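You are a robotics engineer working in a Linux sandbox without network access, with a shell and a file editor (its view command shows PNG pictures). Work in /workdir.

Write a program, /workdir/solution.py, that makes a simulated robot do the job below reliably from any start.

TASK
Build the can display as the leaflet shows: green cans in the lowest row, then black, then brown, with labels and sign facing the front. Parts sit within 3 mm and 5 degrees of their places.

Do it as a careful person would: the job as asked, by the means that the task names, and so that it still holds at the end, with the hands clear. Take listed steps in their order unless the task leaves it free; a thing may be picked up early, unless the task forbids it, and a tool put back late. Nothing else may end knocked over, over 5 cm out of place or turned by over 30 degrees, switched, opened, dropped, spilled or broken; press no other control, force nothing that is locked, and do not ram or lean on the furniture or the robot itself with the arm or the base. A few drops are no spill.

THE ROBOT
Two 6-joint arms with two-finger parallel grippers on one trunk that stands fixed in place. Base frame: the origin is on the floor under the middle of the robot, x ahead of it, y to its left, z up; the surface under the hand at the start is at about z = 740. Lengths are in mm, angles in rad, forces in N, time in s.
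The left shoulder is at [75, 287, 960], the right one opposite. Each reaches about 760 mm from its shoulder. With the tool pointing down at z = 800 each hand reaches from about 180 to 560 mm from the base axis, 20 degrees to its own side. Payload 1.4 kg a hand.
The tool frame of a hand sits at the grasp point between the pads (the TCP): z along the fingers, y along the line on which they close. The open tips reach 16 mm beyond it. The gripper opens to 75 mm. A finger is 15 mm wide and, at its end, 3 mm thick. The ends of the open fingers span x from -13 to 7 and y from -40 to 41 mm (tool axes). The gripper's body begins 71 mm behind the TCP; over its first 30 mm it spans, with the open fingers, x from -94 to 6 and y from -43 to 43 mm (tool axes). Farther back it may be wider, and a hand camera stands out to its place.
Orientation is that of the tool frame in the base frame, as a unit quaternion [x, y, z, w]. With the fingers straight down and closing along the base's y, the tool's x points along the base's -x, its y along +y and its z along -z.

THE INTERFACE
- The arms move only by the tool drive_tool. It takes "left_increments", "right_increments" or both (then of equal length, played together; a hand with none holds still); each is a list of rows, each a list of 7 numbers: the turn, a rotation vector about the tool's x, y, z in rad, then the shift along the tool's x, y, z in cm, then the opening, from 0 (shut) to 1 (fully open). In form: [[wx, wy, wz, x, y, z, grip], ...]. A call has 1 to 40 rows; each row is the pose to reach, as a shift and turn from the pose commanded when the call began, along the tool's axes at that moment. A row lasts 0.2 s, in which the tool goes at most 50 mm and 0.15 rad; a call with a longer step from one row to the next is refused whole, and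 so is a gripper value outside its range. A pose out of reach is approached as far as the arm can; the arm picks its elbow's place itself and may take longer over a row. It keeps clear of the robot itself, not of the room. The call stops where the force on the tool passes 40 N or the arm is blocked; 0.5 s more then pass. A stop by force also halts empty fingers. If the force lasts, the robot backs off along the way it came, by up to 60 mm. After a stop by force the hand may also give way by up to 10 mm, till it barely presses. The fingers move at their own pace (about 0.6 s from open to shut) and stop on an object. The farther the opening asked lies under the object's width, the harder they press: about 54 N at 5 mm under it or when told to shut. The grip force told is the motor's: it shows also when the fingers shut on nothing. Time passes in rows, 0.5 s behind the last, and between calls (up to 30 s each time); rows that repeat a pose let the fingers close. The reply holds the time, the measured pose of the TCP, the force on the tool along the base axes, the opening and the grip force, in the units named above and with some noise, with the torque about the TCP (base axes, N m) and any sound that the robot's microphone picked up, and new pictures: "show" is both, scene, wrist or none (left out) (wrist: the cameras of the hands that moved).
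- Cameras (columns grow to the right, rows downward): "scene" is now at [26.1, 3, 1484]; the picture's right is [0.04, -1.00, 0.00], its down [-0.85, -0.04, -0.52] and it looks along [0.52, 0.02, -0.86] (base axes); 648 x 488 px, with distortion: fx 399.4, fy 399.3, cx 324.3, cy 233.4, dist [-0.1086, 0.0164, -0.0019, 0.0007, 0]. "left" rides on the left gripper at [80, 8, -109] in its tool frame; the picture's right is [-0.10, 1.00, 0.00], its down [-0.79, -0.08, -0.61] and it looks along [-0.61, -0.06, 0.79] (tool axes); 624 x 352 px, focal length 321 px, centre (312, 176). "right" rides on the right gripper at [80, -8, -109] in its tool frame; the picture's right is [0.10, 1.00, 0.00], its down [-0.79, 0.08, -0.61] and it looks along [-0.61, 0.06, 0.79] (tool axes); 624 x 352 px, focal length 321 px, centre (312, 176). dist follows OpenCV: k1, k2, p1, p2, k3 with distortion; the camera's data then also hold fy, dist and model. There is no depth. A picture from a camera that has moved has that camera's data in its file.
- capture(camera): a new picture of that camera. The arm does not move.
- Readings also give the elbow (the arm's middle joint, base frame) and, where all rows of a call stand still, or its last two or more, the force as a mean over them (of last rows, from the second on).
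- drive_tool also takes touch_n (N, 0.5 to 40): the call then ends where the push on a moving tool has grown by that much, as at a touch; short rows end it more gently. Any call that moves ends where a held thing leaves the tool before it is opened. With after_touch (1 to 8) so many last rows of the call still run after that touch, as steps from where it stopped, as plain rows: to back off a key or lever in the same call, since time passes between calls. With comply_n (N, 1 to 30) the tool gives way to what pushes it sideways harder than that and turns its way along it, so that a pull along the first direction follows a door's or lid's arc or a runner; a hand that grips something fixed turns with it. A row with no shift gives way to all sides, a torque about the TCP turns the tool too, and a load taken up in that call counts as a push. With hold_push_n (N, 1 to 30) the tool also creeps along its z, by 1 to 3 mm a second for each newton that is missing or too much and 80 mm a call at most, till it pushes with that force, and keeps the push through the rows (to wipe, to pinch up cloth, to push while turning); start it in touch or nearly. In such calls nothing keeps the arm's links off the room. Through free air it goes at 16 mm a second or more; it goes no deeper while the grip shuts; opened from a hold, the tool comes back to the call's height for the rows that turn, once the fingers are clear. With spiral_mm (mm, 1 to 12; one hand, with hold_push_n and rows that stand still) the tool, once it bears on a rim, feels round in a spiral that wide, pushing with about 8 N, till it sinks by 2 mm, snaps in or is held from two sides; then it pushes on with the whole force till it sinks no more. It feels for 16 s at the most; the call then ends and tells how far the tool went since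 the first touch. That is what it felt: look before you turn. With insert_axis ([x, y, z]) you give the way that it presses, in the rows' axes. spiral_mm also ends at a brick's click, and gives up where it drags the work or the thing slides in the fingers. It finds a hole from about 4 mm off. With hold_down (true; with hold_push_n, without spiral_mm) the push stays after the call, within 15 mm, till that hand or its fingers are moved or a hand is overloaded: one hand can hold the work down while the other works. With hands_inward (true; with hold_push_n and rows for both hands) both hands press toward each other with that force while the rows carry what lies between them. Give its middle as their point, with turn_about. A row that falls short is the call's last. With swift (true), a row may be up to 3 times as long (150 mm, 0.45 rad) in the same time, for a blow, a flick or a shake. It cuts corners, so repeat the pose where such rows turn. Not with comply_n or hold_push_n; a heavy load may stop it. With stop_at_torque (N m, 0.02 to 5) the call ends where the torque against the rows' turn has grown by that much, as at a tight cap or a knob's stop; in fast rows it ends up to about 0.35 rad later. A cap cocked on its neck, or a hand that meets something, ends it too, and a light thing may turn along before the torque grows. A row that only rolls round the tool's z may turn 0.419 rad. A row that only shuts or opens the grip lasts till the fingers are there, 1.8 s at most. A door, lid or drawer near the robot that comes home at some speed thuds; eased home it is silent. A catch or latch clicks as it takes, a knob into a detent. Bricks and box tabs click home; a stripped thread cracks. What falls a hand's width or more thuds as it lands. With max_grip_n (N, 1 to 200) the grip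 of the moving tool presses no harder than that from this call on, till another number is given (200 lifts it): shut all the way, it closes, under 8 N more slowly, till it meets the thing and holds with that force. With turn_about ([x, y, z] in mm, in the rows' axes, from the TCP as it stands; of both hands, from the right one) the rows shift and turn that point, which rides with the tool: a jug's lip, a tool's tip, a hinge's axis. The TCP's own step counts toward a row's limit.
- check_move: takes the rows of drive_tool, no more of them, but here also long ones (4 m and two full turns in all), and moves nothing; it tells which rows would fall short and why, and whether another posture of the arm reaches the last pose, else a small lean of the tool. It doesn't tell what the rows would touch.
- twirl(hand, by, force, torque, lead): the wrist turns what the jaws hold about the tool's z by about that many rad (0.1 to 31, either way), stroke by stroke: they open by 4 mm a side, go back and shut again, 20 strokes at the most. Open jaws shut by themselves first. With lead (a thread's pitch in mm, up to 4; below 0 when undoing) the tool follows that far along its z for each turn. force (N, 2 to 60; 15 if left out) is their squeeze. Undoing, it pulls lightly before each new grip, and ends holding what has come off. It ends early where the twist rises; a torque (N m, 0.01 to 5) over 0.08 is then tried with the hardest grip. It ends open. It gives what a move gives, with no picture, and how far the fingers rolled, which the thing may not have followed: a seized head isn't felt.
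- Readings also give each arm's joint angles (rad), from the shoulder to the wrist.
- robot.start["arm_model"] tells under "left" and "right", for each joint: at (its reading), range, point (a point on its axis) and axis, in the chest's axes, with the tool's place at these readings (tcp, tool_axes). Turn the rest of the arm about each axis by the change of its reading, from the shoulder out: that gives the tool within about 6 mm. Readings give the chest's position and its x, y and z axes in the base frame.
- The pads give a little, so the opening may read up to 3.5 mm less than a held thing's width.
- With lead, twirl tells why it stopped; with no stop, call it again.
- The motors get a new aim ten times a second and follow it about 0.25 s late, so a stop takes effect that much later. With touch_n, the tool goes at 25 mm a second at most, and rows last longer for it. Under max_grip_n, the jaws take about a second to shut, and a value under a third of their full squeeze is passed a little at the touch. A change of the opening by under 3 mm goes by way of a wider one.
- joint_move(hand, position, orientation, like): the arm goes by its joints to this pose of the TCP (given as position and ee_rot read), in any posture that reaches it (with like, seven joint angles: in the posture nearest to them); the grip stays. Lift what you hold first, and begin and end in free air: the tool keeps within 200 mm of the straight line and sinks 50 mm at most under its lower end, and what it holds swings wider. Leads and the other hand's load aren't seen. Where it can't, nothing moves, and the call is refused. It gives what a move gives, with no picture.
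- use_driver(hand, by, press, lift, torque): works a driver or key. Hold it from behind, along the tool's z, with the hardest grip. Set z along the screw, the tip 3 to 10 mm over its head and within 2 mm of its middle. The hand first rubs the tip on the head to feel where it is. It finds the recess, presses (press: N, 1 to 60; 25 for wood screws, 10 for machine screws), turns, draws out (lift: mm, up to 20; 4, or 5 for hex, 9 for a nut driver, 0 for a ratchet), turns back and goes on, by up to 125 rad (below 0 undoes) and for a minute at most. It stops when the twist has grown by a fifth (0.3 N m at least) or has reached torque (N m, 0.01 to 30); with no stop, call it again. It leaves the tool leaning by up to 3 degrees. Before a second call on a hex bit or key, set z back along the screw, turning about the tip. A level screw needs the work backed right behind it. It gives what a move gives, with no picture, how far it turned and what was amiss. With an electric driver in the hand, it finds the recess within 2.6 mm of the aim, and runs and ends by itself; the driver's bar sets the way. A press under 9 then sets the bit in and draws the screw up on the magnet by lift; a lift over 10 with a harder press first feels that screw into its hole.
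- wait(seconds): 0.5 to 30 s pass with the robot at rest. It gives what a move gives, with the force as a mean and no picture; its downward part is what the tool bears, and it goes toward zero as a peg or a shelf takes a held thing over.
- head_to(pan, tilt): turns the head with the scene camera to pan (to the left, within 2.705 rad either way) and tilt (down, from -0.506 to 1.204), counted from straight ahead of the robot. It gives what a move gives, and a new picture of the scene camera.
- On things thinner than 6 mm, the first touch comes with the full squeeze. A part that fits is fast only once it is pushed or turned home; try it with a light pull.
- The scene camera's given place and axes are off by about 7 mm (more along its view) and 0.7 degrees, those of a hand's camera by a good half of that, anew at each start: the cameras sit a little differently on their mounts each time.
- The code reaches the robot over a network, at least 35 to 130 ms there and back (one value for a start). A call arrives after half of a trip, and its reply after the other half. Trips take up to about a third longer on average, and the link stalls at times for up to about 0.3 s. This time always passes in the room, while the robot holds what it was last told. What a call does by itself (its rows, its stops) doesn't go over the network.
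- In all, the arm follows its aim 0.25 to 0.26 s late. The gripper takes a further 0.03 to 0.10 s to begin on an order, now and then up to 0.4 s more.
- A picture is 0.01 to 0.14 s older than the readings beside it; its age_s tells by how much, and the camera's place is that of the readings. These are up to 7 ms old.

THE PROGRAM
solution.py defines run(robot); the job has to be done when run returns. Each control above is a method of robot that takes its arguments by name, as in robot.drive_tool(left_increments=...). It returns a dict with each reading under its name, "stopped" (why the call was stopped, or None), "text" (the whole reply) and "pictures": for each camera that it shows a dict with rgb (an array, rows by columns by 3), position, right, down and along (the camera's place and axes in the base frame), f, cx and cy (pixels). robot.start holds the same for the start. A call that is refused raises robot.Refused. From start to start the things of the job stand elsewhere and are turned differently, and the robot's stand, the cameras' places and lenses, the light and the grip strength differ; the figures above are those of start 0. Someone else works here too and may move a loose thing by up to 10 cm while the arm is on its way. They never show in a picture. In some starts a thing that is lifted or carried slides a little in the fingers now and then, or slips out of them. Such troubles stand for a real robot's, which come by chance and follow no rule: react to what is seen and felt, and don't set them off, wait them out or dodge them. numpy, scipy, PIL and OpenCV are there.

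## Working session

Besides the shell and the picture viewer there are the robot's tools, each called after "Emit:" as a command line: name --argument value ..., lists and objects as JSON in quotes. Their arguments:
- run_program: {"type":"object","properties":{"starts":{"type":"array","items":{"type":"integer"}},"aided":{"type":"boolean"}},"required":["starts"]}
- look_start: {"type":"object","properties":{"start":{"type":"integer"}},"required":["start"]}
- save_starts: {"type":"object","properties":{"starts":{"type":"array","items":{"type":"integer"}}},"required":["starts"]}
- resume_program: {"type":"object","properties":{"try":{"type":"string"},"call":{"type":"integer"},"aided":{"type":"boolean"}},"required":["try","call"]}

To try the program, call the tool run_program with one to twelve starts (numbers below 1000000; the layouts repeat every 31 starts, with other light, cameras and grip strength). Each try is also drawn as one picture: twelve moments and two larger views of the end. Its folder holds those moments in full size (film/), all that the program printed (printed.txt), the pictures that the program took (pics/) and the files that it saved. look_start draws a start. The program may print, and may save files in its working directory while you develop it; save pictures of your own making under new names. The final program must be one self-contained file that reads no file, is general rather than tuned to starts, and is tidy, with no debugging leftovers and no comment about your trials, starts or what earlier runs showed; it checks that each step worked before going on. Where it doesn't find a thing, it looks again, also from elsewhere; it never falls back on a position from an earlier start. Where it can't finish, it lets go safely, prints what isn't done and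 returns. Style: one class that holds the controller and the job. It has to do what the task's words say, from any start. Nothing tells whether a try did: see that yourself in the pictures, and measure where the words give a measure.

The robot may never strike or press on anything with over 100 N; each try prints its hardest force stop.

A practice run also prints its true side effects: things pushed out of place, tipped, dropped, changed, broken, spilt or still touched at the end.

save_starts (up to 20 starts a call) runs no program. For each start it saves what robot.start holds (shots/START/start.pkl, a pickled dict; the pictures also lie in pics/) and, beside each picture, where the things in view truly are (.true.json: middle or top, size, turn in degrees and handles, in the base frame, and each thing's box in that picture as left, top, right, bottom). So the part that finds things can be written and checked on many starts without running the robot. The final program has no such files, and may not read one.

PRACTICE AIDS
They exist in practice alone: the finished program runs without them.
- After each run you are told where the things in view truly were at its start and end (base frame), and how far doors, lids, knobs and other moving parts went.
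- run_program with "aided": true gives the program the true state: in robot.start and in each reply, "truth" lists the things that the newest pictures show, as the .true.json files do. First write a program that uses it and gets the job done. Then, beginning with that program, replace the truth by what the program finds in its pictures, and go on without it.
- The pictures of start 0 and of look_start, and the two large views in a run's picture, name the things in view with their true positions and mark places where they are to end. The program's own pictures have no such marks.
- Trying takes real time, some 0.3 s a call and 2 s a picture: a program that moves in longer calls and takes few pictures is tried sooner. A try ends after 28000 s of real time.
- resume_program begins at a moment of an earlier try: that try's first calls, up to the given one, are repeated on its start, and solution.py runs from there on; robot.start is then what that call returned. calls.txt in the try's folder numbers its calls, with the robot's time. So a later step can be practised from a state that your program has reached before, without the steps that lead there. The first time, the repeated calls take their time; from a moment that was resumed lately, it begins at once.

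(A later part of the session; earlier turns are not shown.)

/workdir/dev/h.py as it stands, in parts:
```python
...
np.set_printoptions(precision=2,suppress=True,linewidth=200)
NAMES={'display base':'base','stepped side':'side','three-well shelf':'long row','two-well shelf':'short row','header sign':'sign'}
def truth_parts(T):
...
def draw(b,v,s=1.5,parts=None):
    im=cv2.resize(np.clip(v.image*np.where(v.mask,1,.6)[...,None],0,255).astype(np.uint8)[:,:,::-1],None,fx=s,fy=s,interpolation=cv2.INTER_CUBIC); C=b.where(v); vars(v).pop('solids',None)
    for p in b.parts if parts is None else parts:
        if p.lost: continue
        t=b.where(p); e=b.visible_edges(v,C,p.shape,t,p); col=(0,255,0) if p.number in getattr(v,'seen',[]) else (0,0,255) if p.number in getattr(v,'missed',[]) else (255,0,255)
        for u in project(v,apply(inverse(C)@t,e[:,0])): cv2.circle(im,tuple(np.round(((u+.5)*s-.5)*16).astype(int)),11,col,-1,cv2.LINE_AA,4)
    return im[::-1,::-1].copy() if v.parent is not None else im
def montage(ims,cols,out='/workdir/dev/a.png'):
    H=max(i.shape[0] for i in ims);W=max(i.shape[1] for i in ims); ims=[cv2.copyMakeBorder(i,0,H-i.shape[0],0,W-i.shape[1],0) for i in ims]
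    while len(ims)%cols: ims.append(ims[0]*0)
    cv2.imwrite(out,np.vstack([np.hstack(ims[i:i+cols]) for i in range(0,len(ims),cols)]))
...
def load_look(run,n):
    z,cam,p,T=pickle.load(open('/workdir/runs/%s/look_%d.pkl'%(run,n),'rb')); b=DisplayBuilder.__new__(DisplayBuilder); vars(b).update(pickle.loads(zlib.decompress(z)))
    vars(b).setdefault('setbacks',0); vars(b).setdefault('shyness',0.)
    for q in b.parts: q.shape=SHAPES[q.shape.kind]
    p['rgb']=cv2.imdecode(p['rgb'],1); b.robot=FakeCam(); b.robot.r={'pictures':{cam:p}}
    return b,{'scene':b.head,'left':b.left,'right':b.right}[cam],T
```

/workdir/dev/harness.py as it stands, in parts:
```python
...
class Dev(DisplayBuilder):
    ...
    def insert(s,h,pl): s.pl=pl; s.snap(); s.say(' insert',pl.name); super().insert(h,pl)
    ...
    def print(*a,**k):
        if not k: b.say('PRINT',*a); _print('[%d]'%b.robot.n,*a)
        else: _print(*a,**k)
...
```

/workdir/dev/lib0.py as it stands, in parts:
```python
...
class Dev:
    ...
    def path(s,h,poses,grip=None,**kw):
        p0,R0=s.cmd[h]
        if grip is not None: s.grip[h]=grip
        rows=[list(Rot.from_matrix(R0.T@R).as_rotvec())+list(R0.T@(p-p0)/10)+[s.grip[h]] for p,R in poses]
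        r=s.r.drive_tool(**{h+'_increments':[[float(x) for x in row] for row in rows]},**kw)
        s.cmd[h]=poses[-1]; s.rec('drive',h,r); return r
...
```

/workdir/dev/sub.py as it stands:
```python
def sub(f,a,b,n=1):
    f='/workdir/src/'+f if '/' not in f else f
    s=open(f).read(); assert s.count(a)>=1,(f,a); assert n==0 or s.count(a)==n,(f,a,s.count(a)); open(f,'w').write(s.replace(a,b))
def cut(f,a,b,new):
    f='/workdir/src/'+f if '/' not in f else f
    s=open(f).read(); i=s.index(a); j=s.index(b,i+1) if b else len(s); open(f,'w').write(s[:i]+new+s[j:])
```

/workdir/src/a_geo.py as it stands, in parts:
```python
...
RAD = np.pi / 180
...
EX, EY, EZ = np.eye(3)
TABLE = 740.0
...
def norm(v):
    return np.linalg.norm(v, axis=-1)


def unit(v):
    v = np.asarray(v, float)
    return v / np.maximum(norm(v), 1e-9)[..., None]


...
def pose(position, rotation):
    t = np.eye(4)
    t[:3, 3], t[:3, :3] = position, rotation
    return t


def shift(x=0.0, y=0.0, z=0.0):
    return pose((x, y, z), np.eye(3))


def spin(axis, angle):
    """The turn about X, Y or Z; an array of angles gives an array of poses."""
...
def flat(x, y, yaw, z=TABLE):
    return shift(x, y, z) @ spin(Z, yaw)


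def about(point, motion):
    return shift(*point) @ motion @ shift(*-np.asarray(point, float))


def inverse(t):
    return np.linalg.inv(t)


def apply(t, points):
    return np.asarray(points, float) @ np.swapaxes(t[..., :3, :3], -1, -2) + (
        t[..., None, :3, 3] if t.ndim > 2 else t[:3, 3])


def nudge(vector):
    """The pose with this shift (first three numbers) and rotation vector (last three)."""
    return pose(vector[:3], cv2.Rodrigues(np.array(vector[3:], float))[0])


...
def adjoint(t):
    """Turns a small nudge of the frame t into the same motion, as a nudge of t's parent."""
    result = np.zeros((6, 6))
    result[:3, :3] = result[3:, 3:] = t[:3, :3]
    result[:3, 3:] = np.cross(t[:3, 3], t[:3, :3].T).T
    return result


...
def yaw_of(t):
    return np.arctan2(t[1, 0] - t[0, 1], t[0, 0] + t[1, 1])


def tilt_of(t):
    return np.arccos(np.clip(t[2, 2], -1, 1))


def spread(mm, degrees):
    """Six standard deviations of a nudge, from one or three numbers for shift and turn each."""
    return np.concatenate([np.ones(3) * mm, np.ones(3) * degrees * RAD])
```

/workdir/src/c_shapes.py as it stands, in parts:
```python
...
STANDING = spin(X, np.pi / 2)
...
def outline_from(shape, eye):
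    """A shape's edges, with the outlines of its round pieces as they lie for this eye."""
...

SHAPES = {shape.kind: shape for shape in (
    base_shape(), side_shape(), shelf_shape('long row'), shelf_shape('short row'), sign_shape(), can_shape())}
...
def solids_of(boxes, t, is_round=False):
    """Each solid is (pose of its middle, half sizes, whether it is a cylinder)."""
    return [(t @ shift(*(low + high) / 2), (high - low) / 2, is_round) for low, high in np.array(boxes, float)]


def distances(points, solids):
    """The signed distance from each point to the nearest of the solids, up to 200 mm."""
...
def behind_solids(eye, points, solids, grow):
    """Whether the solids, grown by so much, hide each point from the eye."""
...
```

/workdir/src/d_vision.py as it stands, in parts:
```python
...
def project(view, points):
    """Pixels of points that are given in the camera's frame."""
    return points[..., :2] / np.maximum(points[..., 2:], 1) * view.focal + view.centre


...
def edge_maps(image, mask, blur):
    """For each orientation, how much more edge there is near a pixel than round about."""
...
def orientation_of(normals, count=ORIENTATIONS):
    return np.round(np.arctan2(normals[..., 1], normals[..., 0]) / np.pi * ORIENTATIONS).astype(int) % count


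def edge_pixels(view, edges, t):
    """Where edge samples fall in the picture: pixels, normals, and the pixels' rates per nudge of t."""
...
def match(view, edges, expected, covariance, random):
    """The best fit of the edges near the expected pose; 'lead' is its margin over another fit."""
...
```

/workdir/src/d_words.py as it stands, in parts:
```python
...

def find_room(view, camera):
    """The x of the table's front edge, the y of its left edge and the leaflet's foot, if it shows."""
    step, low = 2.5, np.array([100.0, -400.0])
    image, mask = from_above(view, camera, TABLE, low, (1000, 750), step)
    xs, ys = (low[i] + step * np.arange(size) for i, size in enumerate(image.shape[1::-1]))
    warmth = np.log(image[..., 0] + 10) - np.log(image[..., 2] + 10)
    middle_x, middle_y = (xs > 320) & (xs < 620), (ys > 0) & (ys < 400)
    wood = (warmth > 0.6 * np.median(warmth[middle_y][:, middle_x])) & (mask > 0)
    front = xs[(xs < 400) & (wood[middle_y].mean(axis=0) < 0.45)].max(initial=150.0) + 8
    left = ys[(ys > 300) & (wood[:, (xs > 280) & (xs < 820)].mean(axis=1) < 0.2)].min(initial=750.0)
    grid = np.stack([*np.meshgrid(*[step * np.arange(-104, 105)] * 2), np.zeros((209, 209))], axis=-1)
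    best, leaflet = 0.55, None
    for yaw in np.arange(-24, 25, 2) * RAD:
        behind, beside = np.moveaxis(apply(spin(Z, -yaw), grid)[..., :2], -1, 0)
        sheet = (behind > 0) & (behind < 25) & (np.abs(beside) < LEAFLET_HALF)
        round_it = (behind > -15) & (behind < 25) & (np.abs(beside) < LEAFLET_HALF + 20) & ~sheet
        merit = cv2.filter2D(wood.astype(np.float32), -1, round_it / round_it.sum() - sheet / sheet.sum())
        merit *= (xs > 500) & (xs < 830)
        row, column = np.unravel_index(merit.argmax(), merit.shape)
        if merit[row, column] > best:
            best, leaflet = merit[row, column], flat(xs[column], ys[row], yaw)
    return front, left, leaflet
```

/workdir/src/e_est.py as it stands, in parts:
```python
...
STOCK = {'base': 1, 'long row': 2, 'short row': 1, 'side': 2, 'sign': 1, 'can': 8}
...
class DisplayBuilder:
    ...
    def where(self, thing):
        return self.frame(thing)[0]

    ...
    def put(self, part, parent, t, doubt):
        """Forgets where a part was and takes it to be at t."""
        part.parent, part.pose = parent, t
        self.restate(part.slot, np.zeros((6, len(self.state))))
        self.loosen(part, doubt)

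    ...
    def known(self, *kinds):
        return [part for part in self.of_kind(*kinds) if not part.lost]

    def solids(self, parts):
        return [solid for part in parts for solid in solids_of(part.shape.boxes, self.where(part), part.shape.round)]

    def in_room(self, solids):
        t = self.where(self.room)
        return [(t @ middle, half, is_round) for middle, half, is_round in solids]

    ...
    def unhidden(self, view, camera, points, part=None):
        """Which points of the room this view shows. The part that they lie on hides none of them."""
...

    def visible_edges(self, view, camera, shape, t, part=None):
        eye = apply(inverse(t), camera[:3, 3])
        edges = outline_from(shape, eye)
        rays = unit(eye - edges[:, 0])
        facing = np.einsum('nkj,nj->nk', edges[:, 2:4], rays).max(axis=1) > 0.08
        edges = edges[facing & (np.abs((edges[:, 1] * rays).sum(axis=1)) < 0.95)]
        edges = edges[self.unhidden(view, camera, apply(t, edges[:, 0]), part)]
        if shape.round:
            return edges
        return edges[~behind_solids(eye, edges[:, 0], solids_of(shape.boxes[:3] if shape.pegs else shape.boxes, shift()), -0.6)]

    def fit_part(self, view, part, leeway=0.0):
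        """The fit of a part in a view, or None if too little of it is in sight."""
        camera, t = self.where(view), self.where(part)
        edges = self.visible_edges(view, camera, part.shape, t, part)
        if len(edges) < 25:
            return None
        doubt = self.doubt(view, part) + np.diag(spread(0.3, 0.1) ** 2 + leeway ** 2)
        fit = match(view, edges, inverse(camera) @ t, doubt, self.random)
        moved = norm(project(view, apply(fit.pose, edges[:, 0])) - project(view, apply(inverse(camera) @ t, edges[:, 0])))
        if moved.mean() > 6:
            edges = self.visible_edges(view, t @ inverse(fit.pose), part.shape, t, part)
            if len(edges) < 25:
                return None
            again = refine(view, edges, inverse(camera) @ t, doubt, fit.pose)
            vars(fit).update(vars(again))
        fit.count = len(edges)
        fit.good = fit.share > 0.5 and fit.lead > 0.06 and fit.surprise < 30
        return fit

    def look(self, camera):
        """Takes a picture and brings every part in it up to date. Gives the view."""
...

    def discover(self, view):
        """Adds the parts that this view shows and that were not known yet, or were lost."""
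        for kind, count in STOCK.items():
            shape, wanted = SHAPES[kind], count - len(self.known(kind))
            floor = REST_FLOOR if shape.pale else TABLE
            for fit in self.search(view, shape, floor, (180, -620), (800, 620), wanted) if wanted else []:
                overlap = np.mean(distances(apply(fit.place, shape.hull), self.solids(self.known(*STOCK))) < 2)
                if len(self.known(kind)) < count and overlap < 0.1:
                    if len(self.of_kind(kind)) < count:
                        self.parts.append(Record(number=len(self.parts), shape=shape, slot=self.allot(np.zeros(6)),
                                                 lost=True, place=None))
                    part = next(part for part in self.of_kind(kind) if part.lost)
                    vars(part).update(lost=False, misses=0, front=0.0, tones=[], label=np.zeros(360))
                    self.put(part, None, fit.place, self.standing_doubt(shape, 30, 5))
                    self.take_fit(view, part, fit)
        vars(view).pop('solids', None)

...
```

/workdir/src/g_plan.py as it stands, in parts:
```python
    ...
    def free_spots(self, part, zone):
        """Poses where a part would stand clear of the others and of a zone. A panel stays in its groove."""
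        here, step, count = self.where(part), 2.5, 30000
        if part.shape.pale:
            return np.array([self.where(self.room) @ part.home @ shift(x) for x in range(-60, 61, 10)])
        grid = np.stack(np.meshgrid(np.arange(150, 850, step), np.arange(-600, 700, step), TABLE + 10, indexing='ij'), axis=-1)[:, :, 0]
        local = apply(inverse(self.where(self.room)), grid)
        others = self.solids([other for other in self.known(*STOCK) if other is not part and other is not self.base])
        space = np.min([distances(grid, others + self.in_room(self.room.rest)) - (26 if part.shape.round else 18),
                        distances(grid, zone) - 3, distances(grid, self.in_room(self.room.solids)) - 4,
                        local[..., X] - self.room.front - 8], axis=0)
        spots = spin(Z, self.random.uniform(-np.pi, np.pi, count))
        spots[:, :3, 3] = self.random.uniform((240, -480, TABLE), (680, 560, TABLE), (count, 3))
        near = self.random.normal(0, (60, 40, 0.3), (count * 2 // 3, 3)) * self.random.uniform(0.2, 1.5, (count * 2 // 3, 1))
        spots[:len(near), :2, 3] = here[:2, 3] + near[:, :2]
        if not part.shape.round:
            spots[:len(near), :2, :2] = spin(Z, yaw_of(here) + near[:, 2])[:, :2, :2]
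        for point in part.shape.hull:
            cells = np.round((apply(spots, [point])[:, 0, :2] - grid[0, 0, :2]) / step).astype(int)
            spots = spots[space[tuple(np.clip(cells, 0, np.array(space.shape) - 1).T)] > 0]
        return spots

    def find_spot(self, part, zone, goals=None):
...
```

View /workdir/dev/a.png

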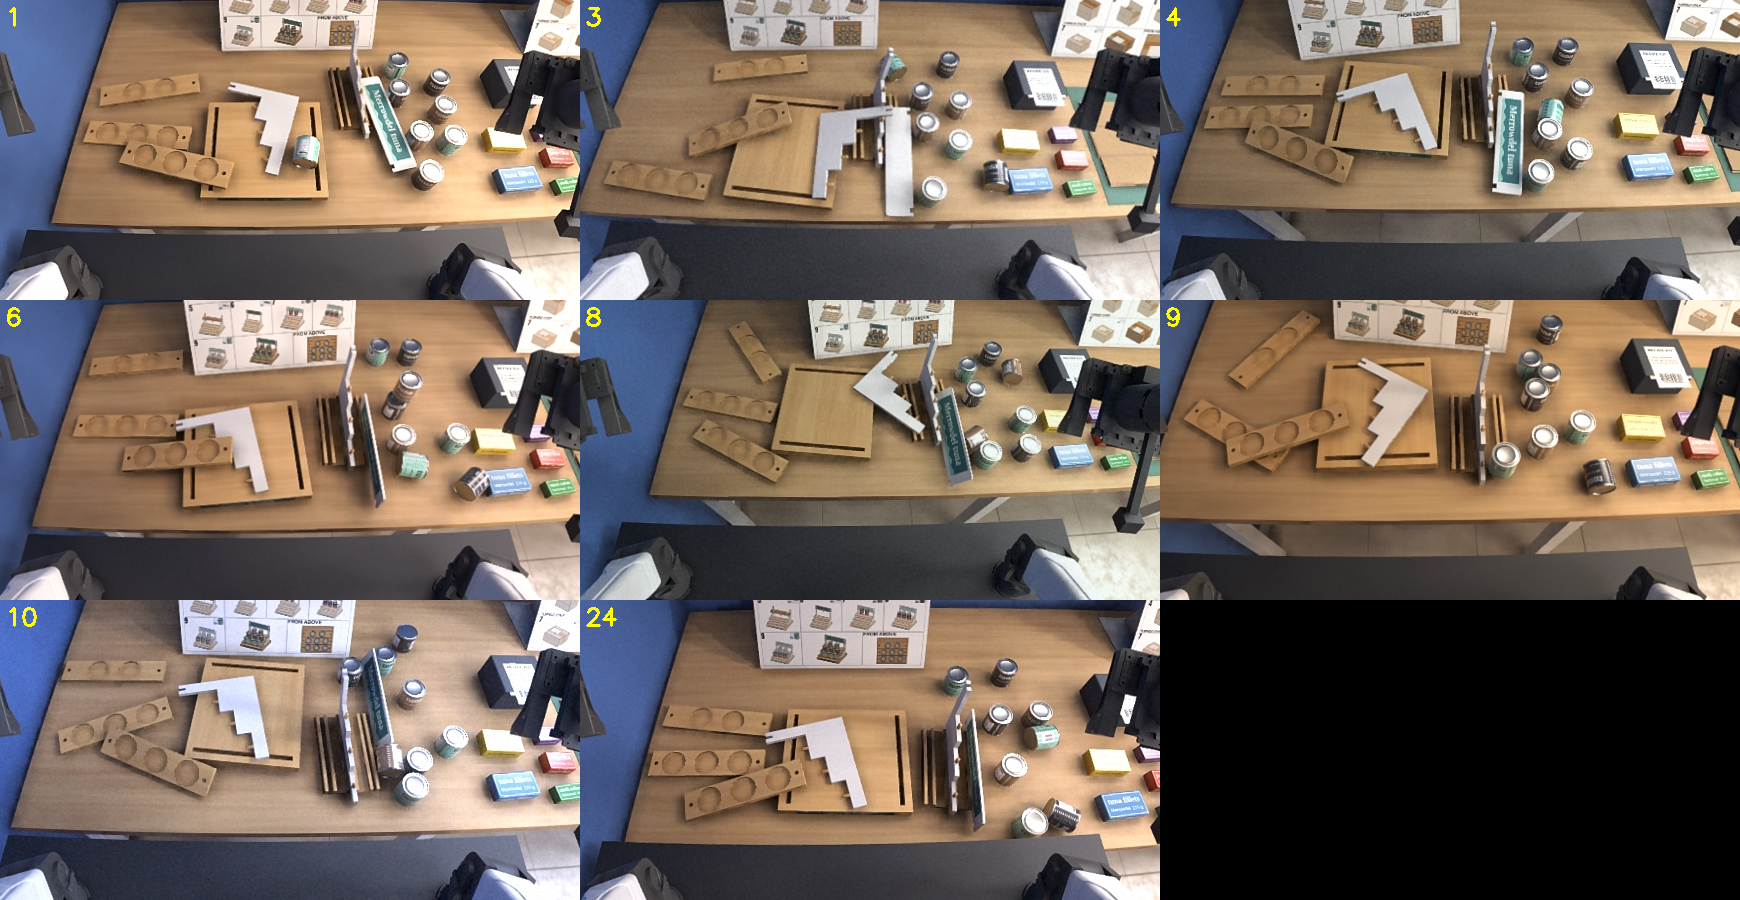

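```bash
cd /workdir; cat > /tmp/e.py <<'EOF'
import sys; sys.path.insert(0,'/workdir/dev')
from sub import *
cut('e_est.py',"    def visible_edges(","    def fit_part(",'''    def visible_edges(self, view, camera, shape, t, part=None):
        eye = apply(inverse(t), camera[:3, 3])
        edges = facing_edges(shape, eye)
        edges = edges[self.unhidden(view, camera, apply(t, edges[:, 0]), part)]
        if shape.round:
            return edges
        return edges[~behind_solids(eye, edges[:, 0], solids_of(shape.boxes[:3] if shape.pegs else shape.boxes, shift()), -0.6)]

''')
sub('c_shapes.py',"SHAPES = {shape.kind",'''def facing_edges(shape, eye):
    edges = outline_from(shape, eye)
    rays = unit(eye - edges[:, 0])
    facing = np.einsum('nkj,nj->nk', edges[:, 2:4], rays).max(axis=1) > 0.08
    return edges[facing & (np.abs((edges[:, 1] * rays).sum(axis=1)) < 0.95)]


def tumbles(shape, random):
    """Turns that a part may take in a fall: a can or a panel topples, a shelf comes to lie askew."""
    if shape.round:
        return [shift(), *spin(Z, np.arange(0, 180, 7) * RAD) @ STANDING]
    yaw, pitch, roll = random.normal(0, (0.45, 0.13, 0.08), (900 if shape.pale else 300, 3)).T
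    roll += shape.pale * np.clip(random.uniform(-2.6, 2.6, len(roll)), -np.pi / 2, np.pi / 2)
    return spin(Z, yaw) @ spin(Y, pitch) @ spin(X, roll)


SHAPES = {shape.kind''')
sub('e_est.py',"    def discover(self, view):",'''    def relief(self, part):
        """For each cell of FLOOR_PLAN, the height of what a part would come to lie on."""
        heights = FLOOR_PLAN[..., Z].copy()
        for solid in self.in_room(self.room.rest) + self.solids([other for other in self.known(*STOCK) if other is not part]):
            (t, half, _), level = solid, solid[0][Z, 3]
            under = distances(FLOOR_PLAN + (level - TABLE) * EZ, [solid]) < 0
            heights = np.maximum(heights, under * (level + np.abs(t[Z, :3]) @ half))
        return heights

    def search_fallen(self, view, part, near, reach):
        """Fits of a part in any pose in which it may have come to lie near another pose. The best come first."""
        shape, camera, heights = part.shape, self.where(view), self.relief(part)
        middle = apply(near, shape.middle)
        scale = view.focal[0] / norm(middle - camera[:3, 3])

        def best_shown(t, far, step):
            edges = facing_edges(shape, apply(inverse(t), camera[:3, 3]))
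            edges = edges[::len(edges) // 60 + 1]
            moves = np.array([*product(*[np.arange(-far, far + 1, step)] * 2, [0.0])]) + self.random.uniform(-0.5, 0.5, 3) * step
            hull = apply(t, shape.hull[::3])
            moves[:, Z] = (heights[cells_of(hull + moves[:, None])] - hull[:, Z]).max(axis=1)
            pixels = project(view, apply(inverse(camera), apply(t, edges[:, 0]) + moves[:, None])) + 0.5
            pixels = np.clip(pixels, 0, np.array(maps.shape[:0:-1]) - 1).astype(int)
            kinds = orientation_of(edge_pixels(view, edges, inverse(camera) @ t)[1])
            merits = maps[kinds, pixels[..., 1], pixels[..., 0]].mean(axis=1)
            return merits.max(), shift(*moves[merits.argmax()]) @ t

        step = 5 if shape.round else 8
        maps = edge_maps(view.image, view.mask, 0.6 * step * scale)
        poses = flat(*middle[:2], yaw_of(near)) @ tumbles(shape, self.random) @ shift(*-shape.middle)
        trials = sorted((best_shown(t, reach, step) for t in poses), key=lambda trial: -trial[0])[:24]
        maps = edge_maps(view.image, view.mask, 2.5 * scale)
        for turn in (0.08, 0.04):
            turns = [about(shape.middle, nudge(self.random.normal(0, spread(0, turn / RAD)))) for _ in range(12)]
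            trials = [max((best_shown(t @ turn, 8, 2.7) for turn in [shift(), *turns]), key=lambda trial: trial[0]) for _, t in trials]
        fits, doubt = [], adjoint(shift(*shape.middle)) * spread(3, 3)
        for _, t in sorted(trials, key=lambda trial: -trial[0])[:10]:
            edges = self.visible_edges(view, camera, shape, t, part)
            if len(edges) >= (40 if shape.round else 80):
                fits.append(match(view, edges, inverse(camera) @ t, doubt @ doubt.T, self.random))
                fits[-1].place = camera @ fits[-1].pose
        return sorted(fits, key=lambda fit: -fit.share)

    def discover(self, view):''')
sub('d_words.py',"def find_room(",'''FLOOR_PLAN = np.stack(np.meshgrid(np.arange(150, 850, 2.5), np.arange(-650, 700, 2.5), TABLE, indexing='ij'), axis=-1)[:, :, 0]


def cells_of(points):
    """The rows and columns of FLOOR_PLAN that points lie over."""
    cells = np.round((points[..., :2] - FLOOR_PLAN[0, 0, :2]) / 2.5).astype(int)
    return tuple(np.moveaxis(np.clip(cells, 0, np.array(FLOOR_PLAN.shape[:2]) - 1), -1, 0))


def find_room(''')
sub('d_words.py',"1005))]\n\n\nFLOOR","1005))]\nFLOOR")
sub('g_plan.py',"here, step, count = self.where(part), 2.5, 30000","here, count = self.where(part), 30000")
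cut('g_plan.py',"        grid = np.stack(np.meshgrid","        local =","        grid = FLOOR_PLAN + 10 * EZ\n")
cut('g_plan.py',"            cells = np.round((apply(spots","        return spots\n","            spots = spots[space[cells_of(apply(spots, [point])[:, 0])] > 0]\n")
EOF
python3 /tmp/e.py; cat > dev/fl.py <<'EOF'
import sys,re; sys.path.insert(0,'/workdir/dev')
from h import *
ims=[]; cam=sys.argv[1]; kinds=sys.argv[2]
for s in map(int,sys.argv[3:]):
    run='034_start%d'%s; L=open('runs/%s/log.txt'%run).read(); found={}
    for name,n,tr,m in re.findall(r'HEAD (\w+) (\d+)\n.*TRUTH (.*)\n(?:.*look.*\n)*.*WRIST \w+ (\d+)',L):
        tr=eval(tr); b,c,T=load_look(run,int(n if cam=='head' else m)); p=b.parts[int(re.sub(r'\D','',name))]
        for k,t in found.items(): b.put(b.parts[k],None,t,spread(3,2)); b.parts[k].lost=False
        v=b.look(c); base=[t for t in T if t['name']=='display base'] or [None]; off=b.where(b.base)[:3,3]*(1,1,0)-np.array(base[0]['centre'])*(1,1,0) if base[0] else 0
        if not re.match(kinds,name): continue
        near=b.where(p); reach=(200 if p.shape.round else 130)
        if cam!='head': near=shift(*np.array(tr['centre'])+off+(8,-8,0)-apply(near,p.shape.middle))@near; reach=50
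        t0=time.time(); fits=b.search_fallen(v,p,near,reach); o=[]
        for f in fits:
            w=apply(f.place,p.shape.hull); e=(w.min(0)+w.max(0))/2-off-tr['centre']; o.append('%.2f:%.0f/%.0f'%(f.share,norm(e),tilt_of(f.place)/RAD))
        print(s,name,'tilt',tr['tilt'],'%.0fs'%(time.time()-t0),*o[:6],flush=True)
        if fits:
            b.put(p,None,fits[0].place,spread(3,2)); p.lost=False; v.seen=[p.number]
            if fits[0].share>.55: found[p.number]=fits[0].place
            im=draw(b,v,2 if cam=='head' else 1,[p]); u=project(v,apply(inverse(b.where(v)),np.array(tr['centre'])+off))*(2 if cam=='head' else 1)
            if cam!='head': u=np.array(im.shape[1::-1])-u
            im=cv2.getRectSubPix(im,(260,260),tuple(map(float,u))); cv2.putText(im,'%d %s %.2f'%(s,name,fits[0].share),(3,15),0,.5,(0,255,255),1); ims.append(im)
montage(ims,7,'/workdir/dev/a%s.png'%sys.argv[3])
EOF
export OMP_NUM_THREADS=1; (python3 dev/fl.py head . 1 3 4 6 > /tmp/o1 2>&1 & python3 dev/fl.py head . 8 9 10 24 > /tmp/o2 2>&1; wait); cat /tmp/o1 /tmp/o2
```

```text
1 side4 tilt 0 12s 0.72:7/6 0.69:25/14 0.68:9/7 0.64:18/6 0.63:122/12 0.61:52/12
1 can7 tilt 0 2s 0.85:3/1 0.53:5/92 0.51:5/87 0.50:4/94 0.49:233/101 0.48:323/82
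1 can10 tilt 0 2s 0.53:70/94 0.52:4/94 0.47:123/3 0.43:131/89 0.43:133/98 0.37:116/92
1 long1 tilt 4 4s 0.77:1/5 0.77:2/5 0.77:1/5 0.77:2/5 0.77:1/5 0.77:2/6
1 sign6 tilt 10 9s 0.96:22/32 0.94:21/28 0.92:20/27 0.92:20/28 0.92:19/28 0.90:24/27
1 can12 tilt 90 2s 0.66:2/94 0.66:1/94 0.65:3/101 0.63:2/97 0.61:5/4 0.57:228/99
3 side5 tilt 72 10s 0.63:12/73 0.62:13/74 0.54:15/89 0.53:12/89 0.53:15/81 0.53:13/89
3 can10 tilt 0 2s 0.69:132/3 0.56:249/100 0.56:249/100 0.55:155/91 0.55:249/100 0.52:249/100
3 long1 tilt 11 4s 0.75:1/10 0.75:1/11 0.75:4/10 0.75:2/10 0.75:1/10 0.75:1/10
3 sign6 tilt 90 9s 0.87:6/88 0.86:6/100 0.82:16/90 0.79:25/85 0.77:23/88 0.76:24/87
3 can12 tilt 90 2s 0.56:2/82 0.55:2/82 0.55:144/3 0.53:290/92 0.52:290/91 0.52:147/88
4 side4 tilt 90 11s 0.78:25/90 0.78:24/90 0.78:24/90 0.78:25/90 0.78:22/91 0.78:25/90
4 can7 tilt 0 2s 0.75:1/1 0.54:3/90 0.54:4/87 0.53:4/90 0.52:4/91 0.49:3/87
4 can10 tilt 90 2s 0.57:159/85 0.53:141/2 0.46:159/87 0.45:139/91 0.43:163/94 0.41:162/94
4 long1 tilt 25 4s 0.80:2/19 0.79:2/19 0.78:4/18 0.75:6/13 0.75:4/16 0.75:2/13
4 sign6 tilt 90 10s 0.76:40/13 0.75:28/13 0.73:29/13 0.56:97/93 0.55:76/97 0.54:76/94
4 can12 tilt 0 2s 0.59:182/80 0.57:263/91 0.54:296/104 0.51:261/88 0.49:261/88 0.48:6/89
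6 side4 tilt 90 11s 0.77:14/90 0.76:14/90 0.76:14/91 0.76:14/90 0.76:14/90 0.76:14/91
6 can7 tilt 90 2s 0.58:4/94 0.56:5/94 0.56:3/88 0.56:3/87 0.51:3/87 0.51:4/87
6 can10 tilt 90 2s 0.54:3/90 0.53:2/92 0.53:2/92 0.51:3/84 0.49:106/1 0.45:10/99
6 long1 tilt 10 4s 0.76:7/11 0.76:2/10 0.76:2/10 0.76:7/11 0.76:4/11 0.75:2/11
6 sign6 tilt 0 9s 0.91:19/20 0.90:19/19 0.90:18/19 0.89:18/19 0.62:238/26 0.51:217/9
6 can12 tilt 90 2s 0.58:364/85 0.54:3/84 0.52:386/81 0.50:103/8 0.49:336/89 0.49:337/89
8 side4 tilt 91 12s 0.70:99/91 0.69:99/91 0.69:100/91 0.68:100/90 0.68:99/91 0.68:100/91
8 can10 tilt 90 2s 0.59:288/80 0.53:253/84 0.52:118/5 0.44:276/89 0.44:148/93 0.42:188/89
8 long1 tilt 0 4s 0.71:127/2 0.71:128/2 0.70:4/4 0.70:3/2 0.70:125/3 0.70:4/2
8 sign6 tilt 44 9s 0.87:37/23 0.86:37/23 0.85:29/24 0.83:30/24 0.81:33/25 0.80:39/23
8 can12 tilt 90 2s 0.68:6/95 0.66:8/97 0.61:7/82 0.53:195/81 0.46:178/91 0.45:87/89
9 side4 tilt 90 11s 0.66:49/90 0.66:49/90 0.66:50/89 0.66:50/89 0.66:48/90 0.65:50/90
9 sign6 tilt 84 9s 0.63:14/94 0.62:16/86 0.61:47/104 0.61:45/102 0.61:17/86 0.60:21/84
9 can7 tilt 90 2s 0.67:6/89 0.63:6/91 0.56:264/90 0.55:262/90 0.49:211/2 0.45:183/92
9 can10 tilt 0 2s 0.61:159/88 0.61:161/87 0.58:162/87 0.58:164/87 0.52:157/3 0.44:220/84
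9 long1 tilt 4 4s 0.83:7/5 0.83:6/5 0.83:4/4 0.82:5/5 0.82:7/5 0.82:9/5
9 can12 tilt 0 2s 0.51:270/85 0.46:166/92 0.45:119/87 0.45:229/2 0.43:120/91 0.43:120/88
10 side4 tilt 90 10s 0.81:11/91 0.80:11/91 0.80:11/91 0.80:11/90 0.80:11/91 0.80:12/90
10 sign6 tilt 0 10s 0.61:139/87 0.61:138/86 0.58:144/87 0.57:136/82 0.57:169/7 0.57:171/4
10 can7 tilt 0 2s 0.54:155/93 0.52:235/87 0.52:218/86 0.51:218/85 0.49:219/85 0.48:219/87
10 can10 tilt 90 2s 0.63:307/86 0.62:232/97 0.62:307/86 0.61:307/86 0.55:101/3 0.52:174/87
10 long1 tilt 26 4s 0.74:3/13 0.74:7/13 0.71:135/2 0.71:1/10 0.71:4/11 0.70:1/10
10 can12 tilt 180 2s 0.62:6/9 0.57:164/89 0.55:164/89 0.53:164/90 0.50:9/93 0.48:9/92
24 side4 tilt 90 11s 0.84:17/91 0.84:17/90 0.84:17/90 0.84:17/90 0.84:17/90 0.83:17/90
24 sign6 tilt 0 9s 0.95:15/20 0.92:18/21 0.91:17/20 0.90:16/21 0.81:32/20 0.59:48/101
24 can7 tilt 90 2s 0.58:165/2 0.52:166/88 0.52:169/95 0.51:168/96 0.44:172/94 0.43:67/83
24 can10 tilt 90 2s 0.63:288/80 0.51:165/1 0.48:168/87 0.48:168/87 0.42:169/101 0.42:176/93
24 long1 tilt 7 3s 0.83:4/8 0.82:2/7 0.82:2/7 0.82:4/8 0.82:2/7 0.82:5/8
24 can12 tilt 0 1s 0.71:2/2 0.68:5/88 0.64:4/89 0.57:120/91 0.51:154/86 0.50:152/87
```

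```bash
cd /workdir; sed -i 's/w=apply(f.place,p.shape.hull); e=(w.min(0)+w.max(0))\/2-off-tr\[.centre.\]/w=p.shape.boxes.reshape(-1,3); e=apply(f.place,(w.min(0)+w.max(0))\/2)-off-tr["centre"]/; s/\*o\[:6\]/*o[:4]/; s/apply(near,p.shape.middle))@near/apply(near,(0,0,p.shape.boxes.max(axis=(0,1))[2]\/2)))@near/' dev/fl.py
export OMP_NUM_THREADS=1; (python3 dev/fl.py wrist 'can|si' 1 3 4 6 > /tmp/o1 2>&1 & python3 dev/fl.py wrist 'can|si' 8 9 10 24 > /tmp/o2 2>&1; wait); cat /tmp/o1 /tmp/o2; python3 -c "
import cv2,numpy as np
cv2.imwrite('dev/a.png',np.vstack([cv2.imread('dev/a1.png'),cv2.imread('dev/a8.png')]))"
```

```text
1 side4 tilt 0 4s 0.78:1/0 0.77:1/0 0.76:1/0 0.69:5/1
1 can7 tilt 0 1s 0.75:5/1 0.38:4/87 0.37:4/88 0.35:7/86
1 can10 tilt 0 1s 0.76:2/1 0.48:8/89 0.48:7/94 0.46:12/94
1 sign6 tilt 10 3s 0.63:66/29 0.62:60/32 0.61:64/85 0.59:55/82
1 can12 tilt 90 1s 0.76:2/89 0.75:2/89 0.74:2/89 0.70:2/89
3 side5 tilt 72 4s 0.68:76/105 0.63:60/73 0.57:61/75 0.42:95/65
3 can10 tilt 0 1s 0.73:11/13 0.34:28/83 0.34:28/83 0.33:51/83
3 sign6 tilt 90 3s 0.88:3/90 0.88:3/88 0.87:3/88 0.87:4/88
3 can12 tilt 90 1s 0.68:5/91 0.67:6/91 0.67:2/89 0.58:4/87
4 side4 tilt 90 5s 0.87:1/90 0.87:1/90 0.87:1/90 0.87:1/90
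4 can7 tilt 0 1s 0.75:0/1 0.54:3/79 0.53:3/92 0.53:4/102
4 can10 tilt 90 1s 0.68:3/92 0.65:2/92 0.64:2/91 0.60:3/91
4 sign6 tilt 90 3s 0.85:25/53 0.82:11/91 0.80:7/88 0.58:22/75
4 can12 tilt 0 1s 0.86:2/1 0.56:6/95 0.56:5/90 0.52:6/92
6 side4 tilt 90 4s 0.82:1/90 0.82:1/90 0.81:1/90 0.81:1/90
6 can7 tilt 90 1s 0.65:8/82 0.61:3/91 0.60:5/88 0.60:3/90
6 can10 tilt 90 1s 0.75:3/90 0.75:3/91 0.75:3/90 0.75:2/86
6 sign6 tilt 0 3s 0.56:59/24 0.53:51/51 0.53:56/34 0.50:73/24
6 can12 tilt 90 1s 0.48:73/90 0.47:82/5 0.37:59/93 0.30:85/94
8 side4 tilt 91 4s 0.45:101/84 0.37:95/96 0.35:74/109 0.32:95/94
8 can10 tilt 90 1s 0.55:6/83 0.41:17/86 0.34:12/89 0.34:14/84
8 sign6 tilt 44 3s 0.61:72/18 0.58:63/18 0.56:58/9 0.53:64/14
8 can12 tilt 90 1s 0.72:4/89 0.72:4/89 0.72:4/89 0.71:4/89
9 side4 tilt 90 4s 0.83:0/90 0.82:0/90 0.82:0/90 0.82:1/90
9 sign6 tilt 84 3s 0.87:12/92 0.84:29/91 0.73:34/60 0.72:30/93
9 can7 tilt 90 1s 0.80:6/88 0.78:6/88 0.78:6/88 0.78:6/88
9 can10 tilt 0 1s 0.79:4/0 0.58:5/89 0.55:6/88 0.55:4/91
9 can12 tilt 0 1s 0.46:76/7 0.40:77/94 0.39:78/94 0.32:44/91
10 side4 tilt 90 5s 0.90:0/90 0.90:0/90 0.89:0/90 0.89:0/90
10 sign6 tilt 0 3s 0.62:67/14 0.60:68/13 0.59:60/11 0.58:70/14
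10 can7 tilt 0 1s 0.79:2/1 0.44:7/93 0.41:6/85 0.41:8/94
10 can10 tilt 90 1s 0.68:5/91 0.67:4/91 0.49:18/90 0.49:18/88
10 can12 tilt 180 1s 0.70:6/1 0.59:30/93 0.56:30/93 0.55:30/93
24 side4 tilt 90 5s 0.86:1/90 0.86:1/90 0.86:1/90 0.86:1/90
24 sign6 tilt 0 3s 0.65:44/9 0.65:59/88 0.51:37/27 0.50:43/28
24 can7 tilt 90 1s 0.61:6/86 0.56:6/90 0.55:5/82 0.53:5/92
24 can10 tilt 90 1s 0.62:3/87 0.59:3/87 0.59:3/88 0.56:7/84
24 can12 tilt 0 1s 0.84:4/0 0.56:13/91 0.53:15/91 0.52:9/95
```

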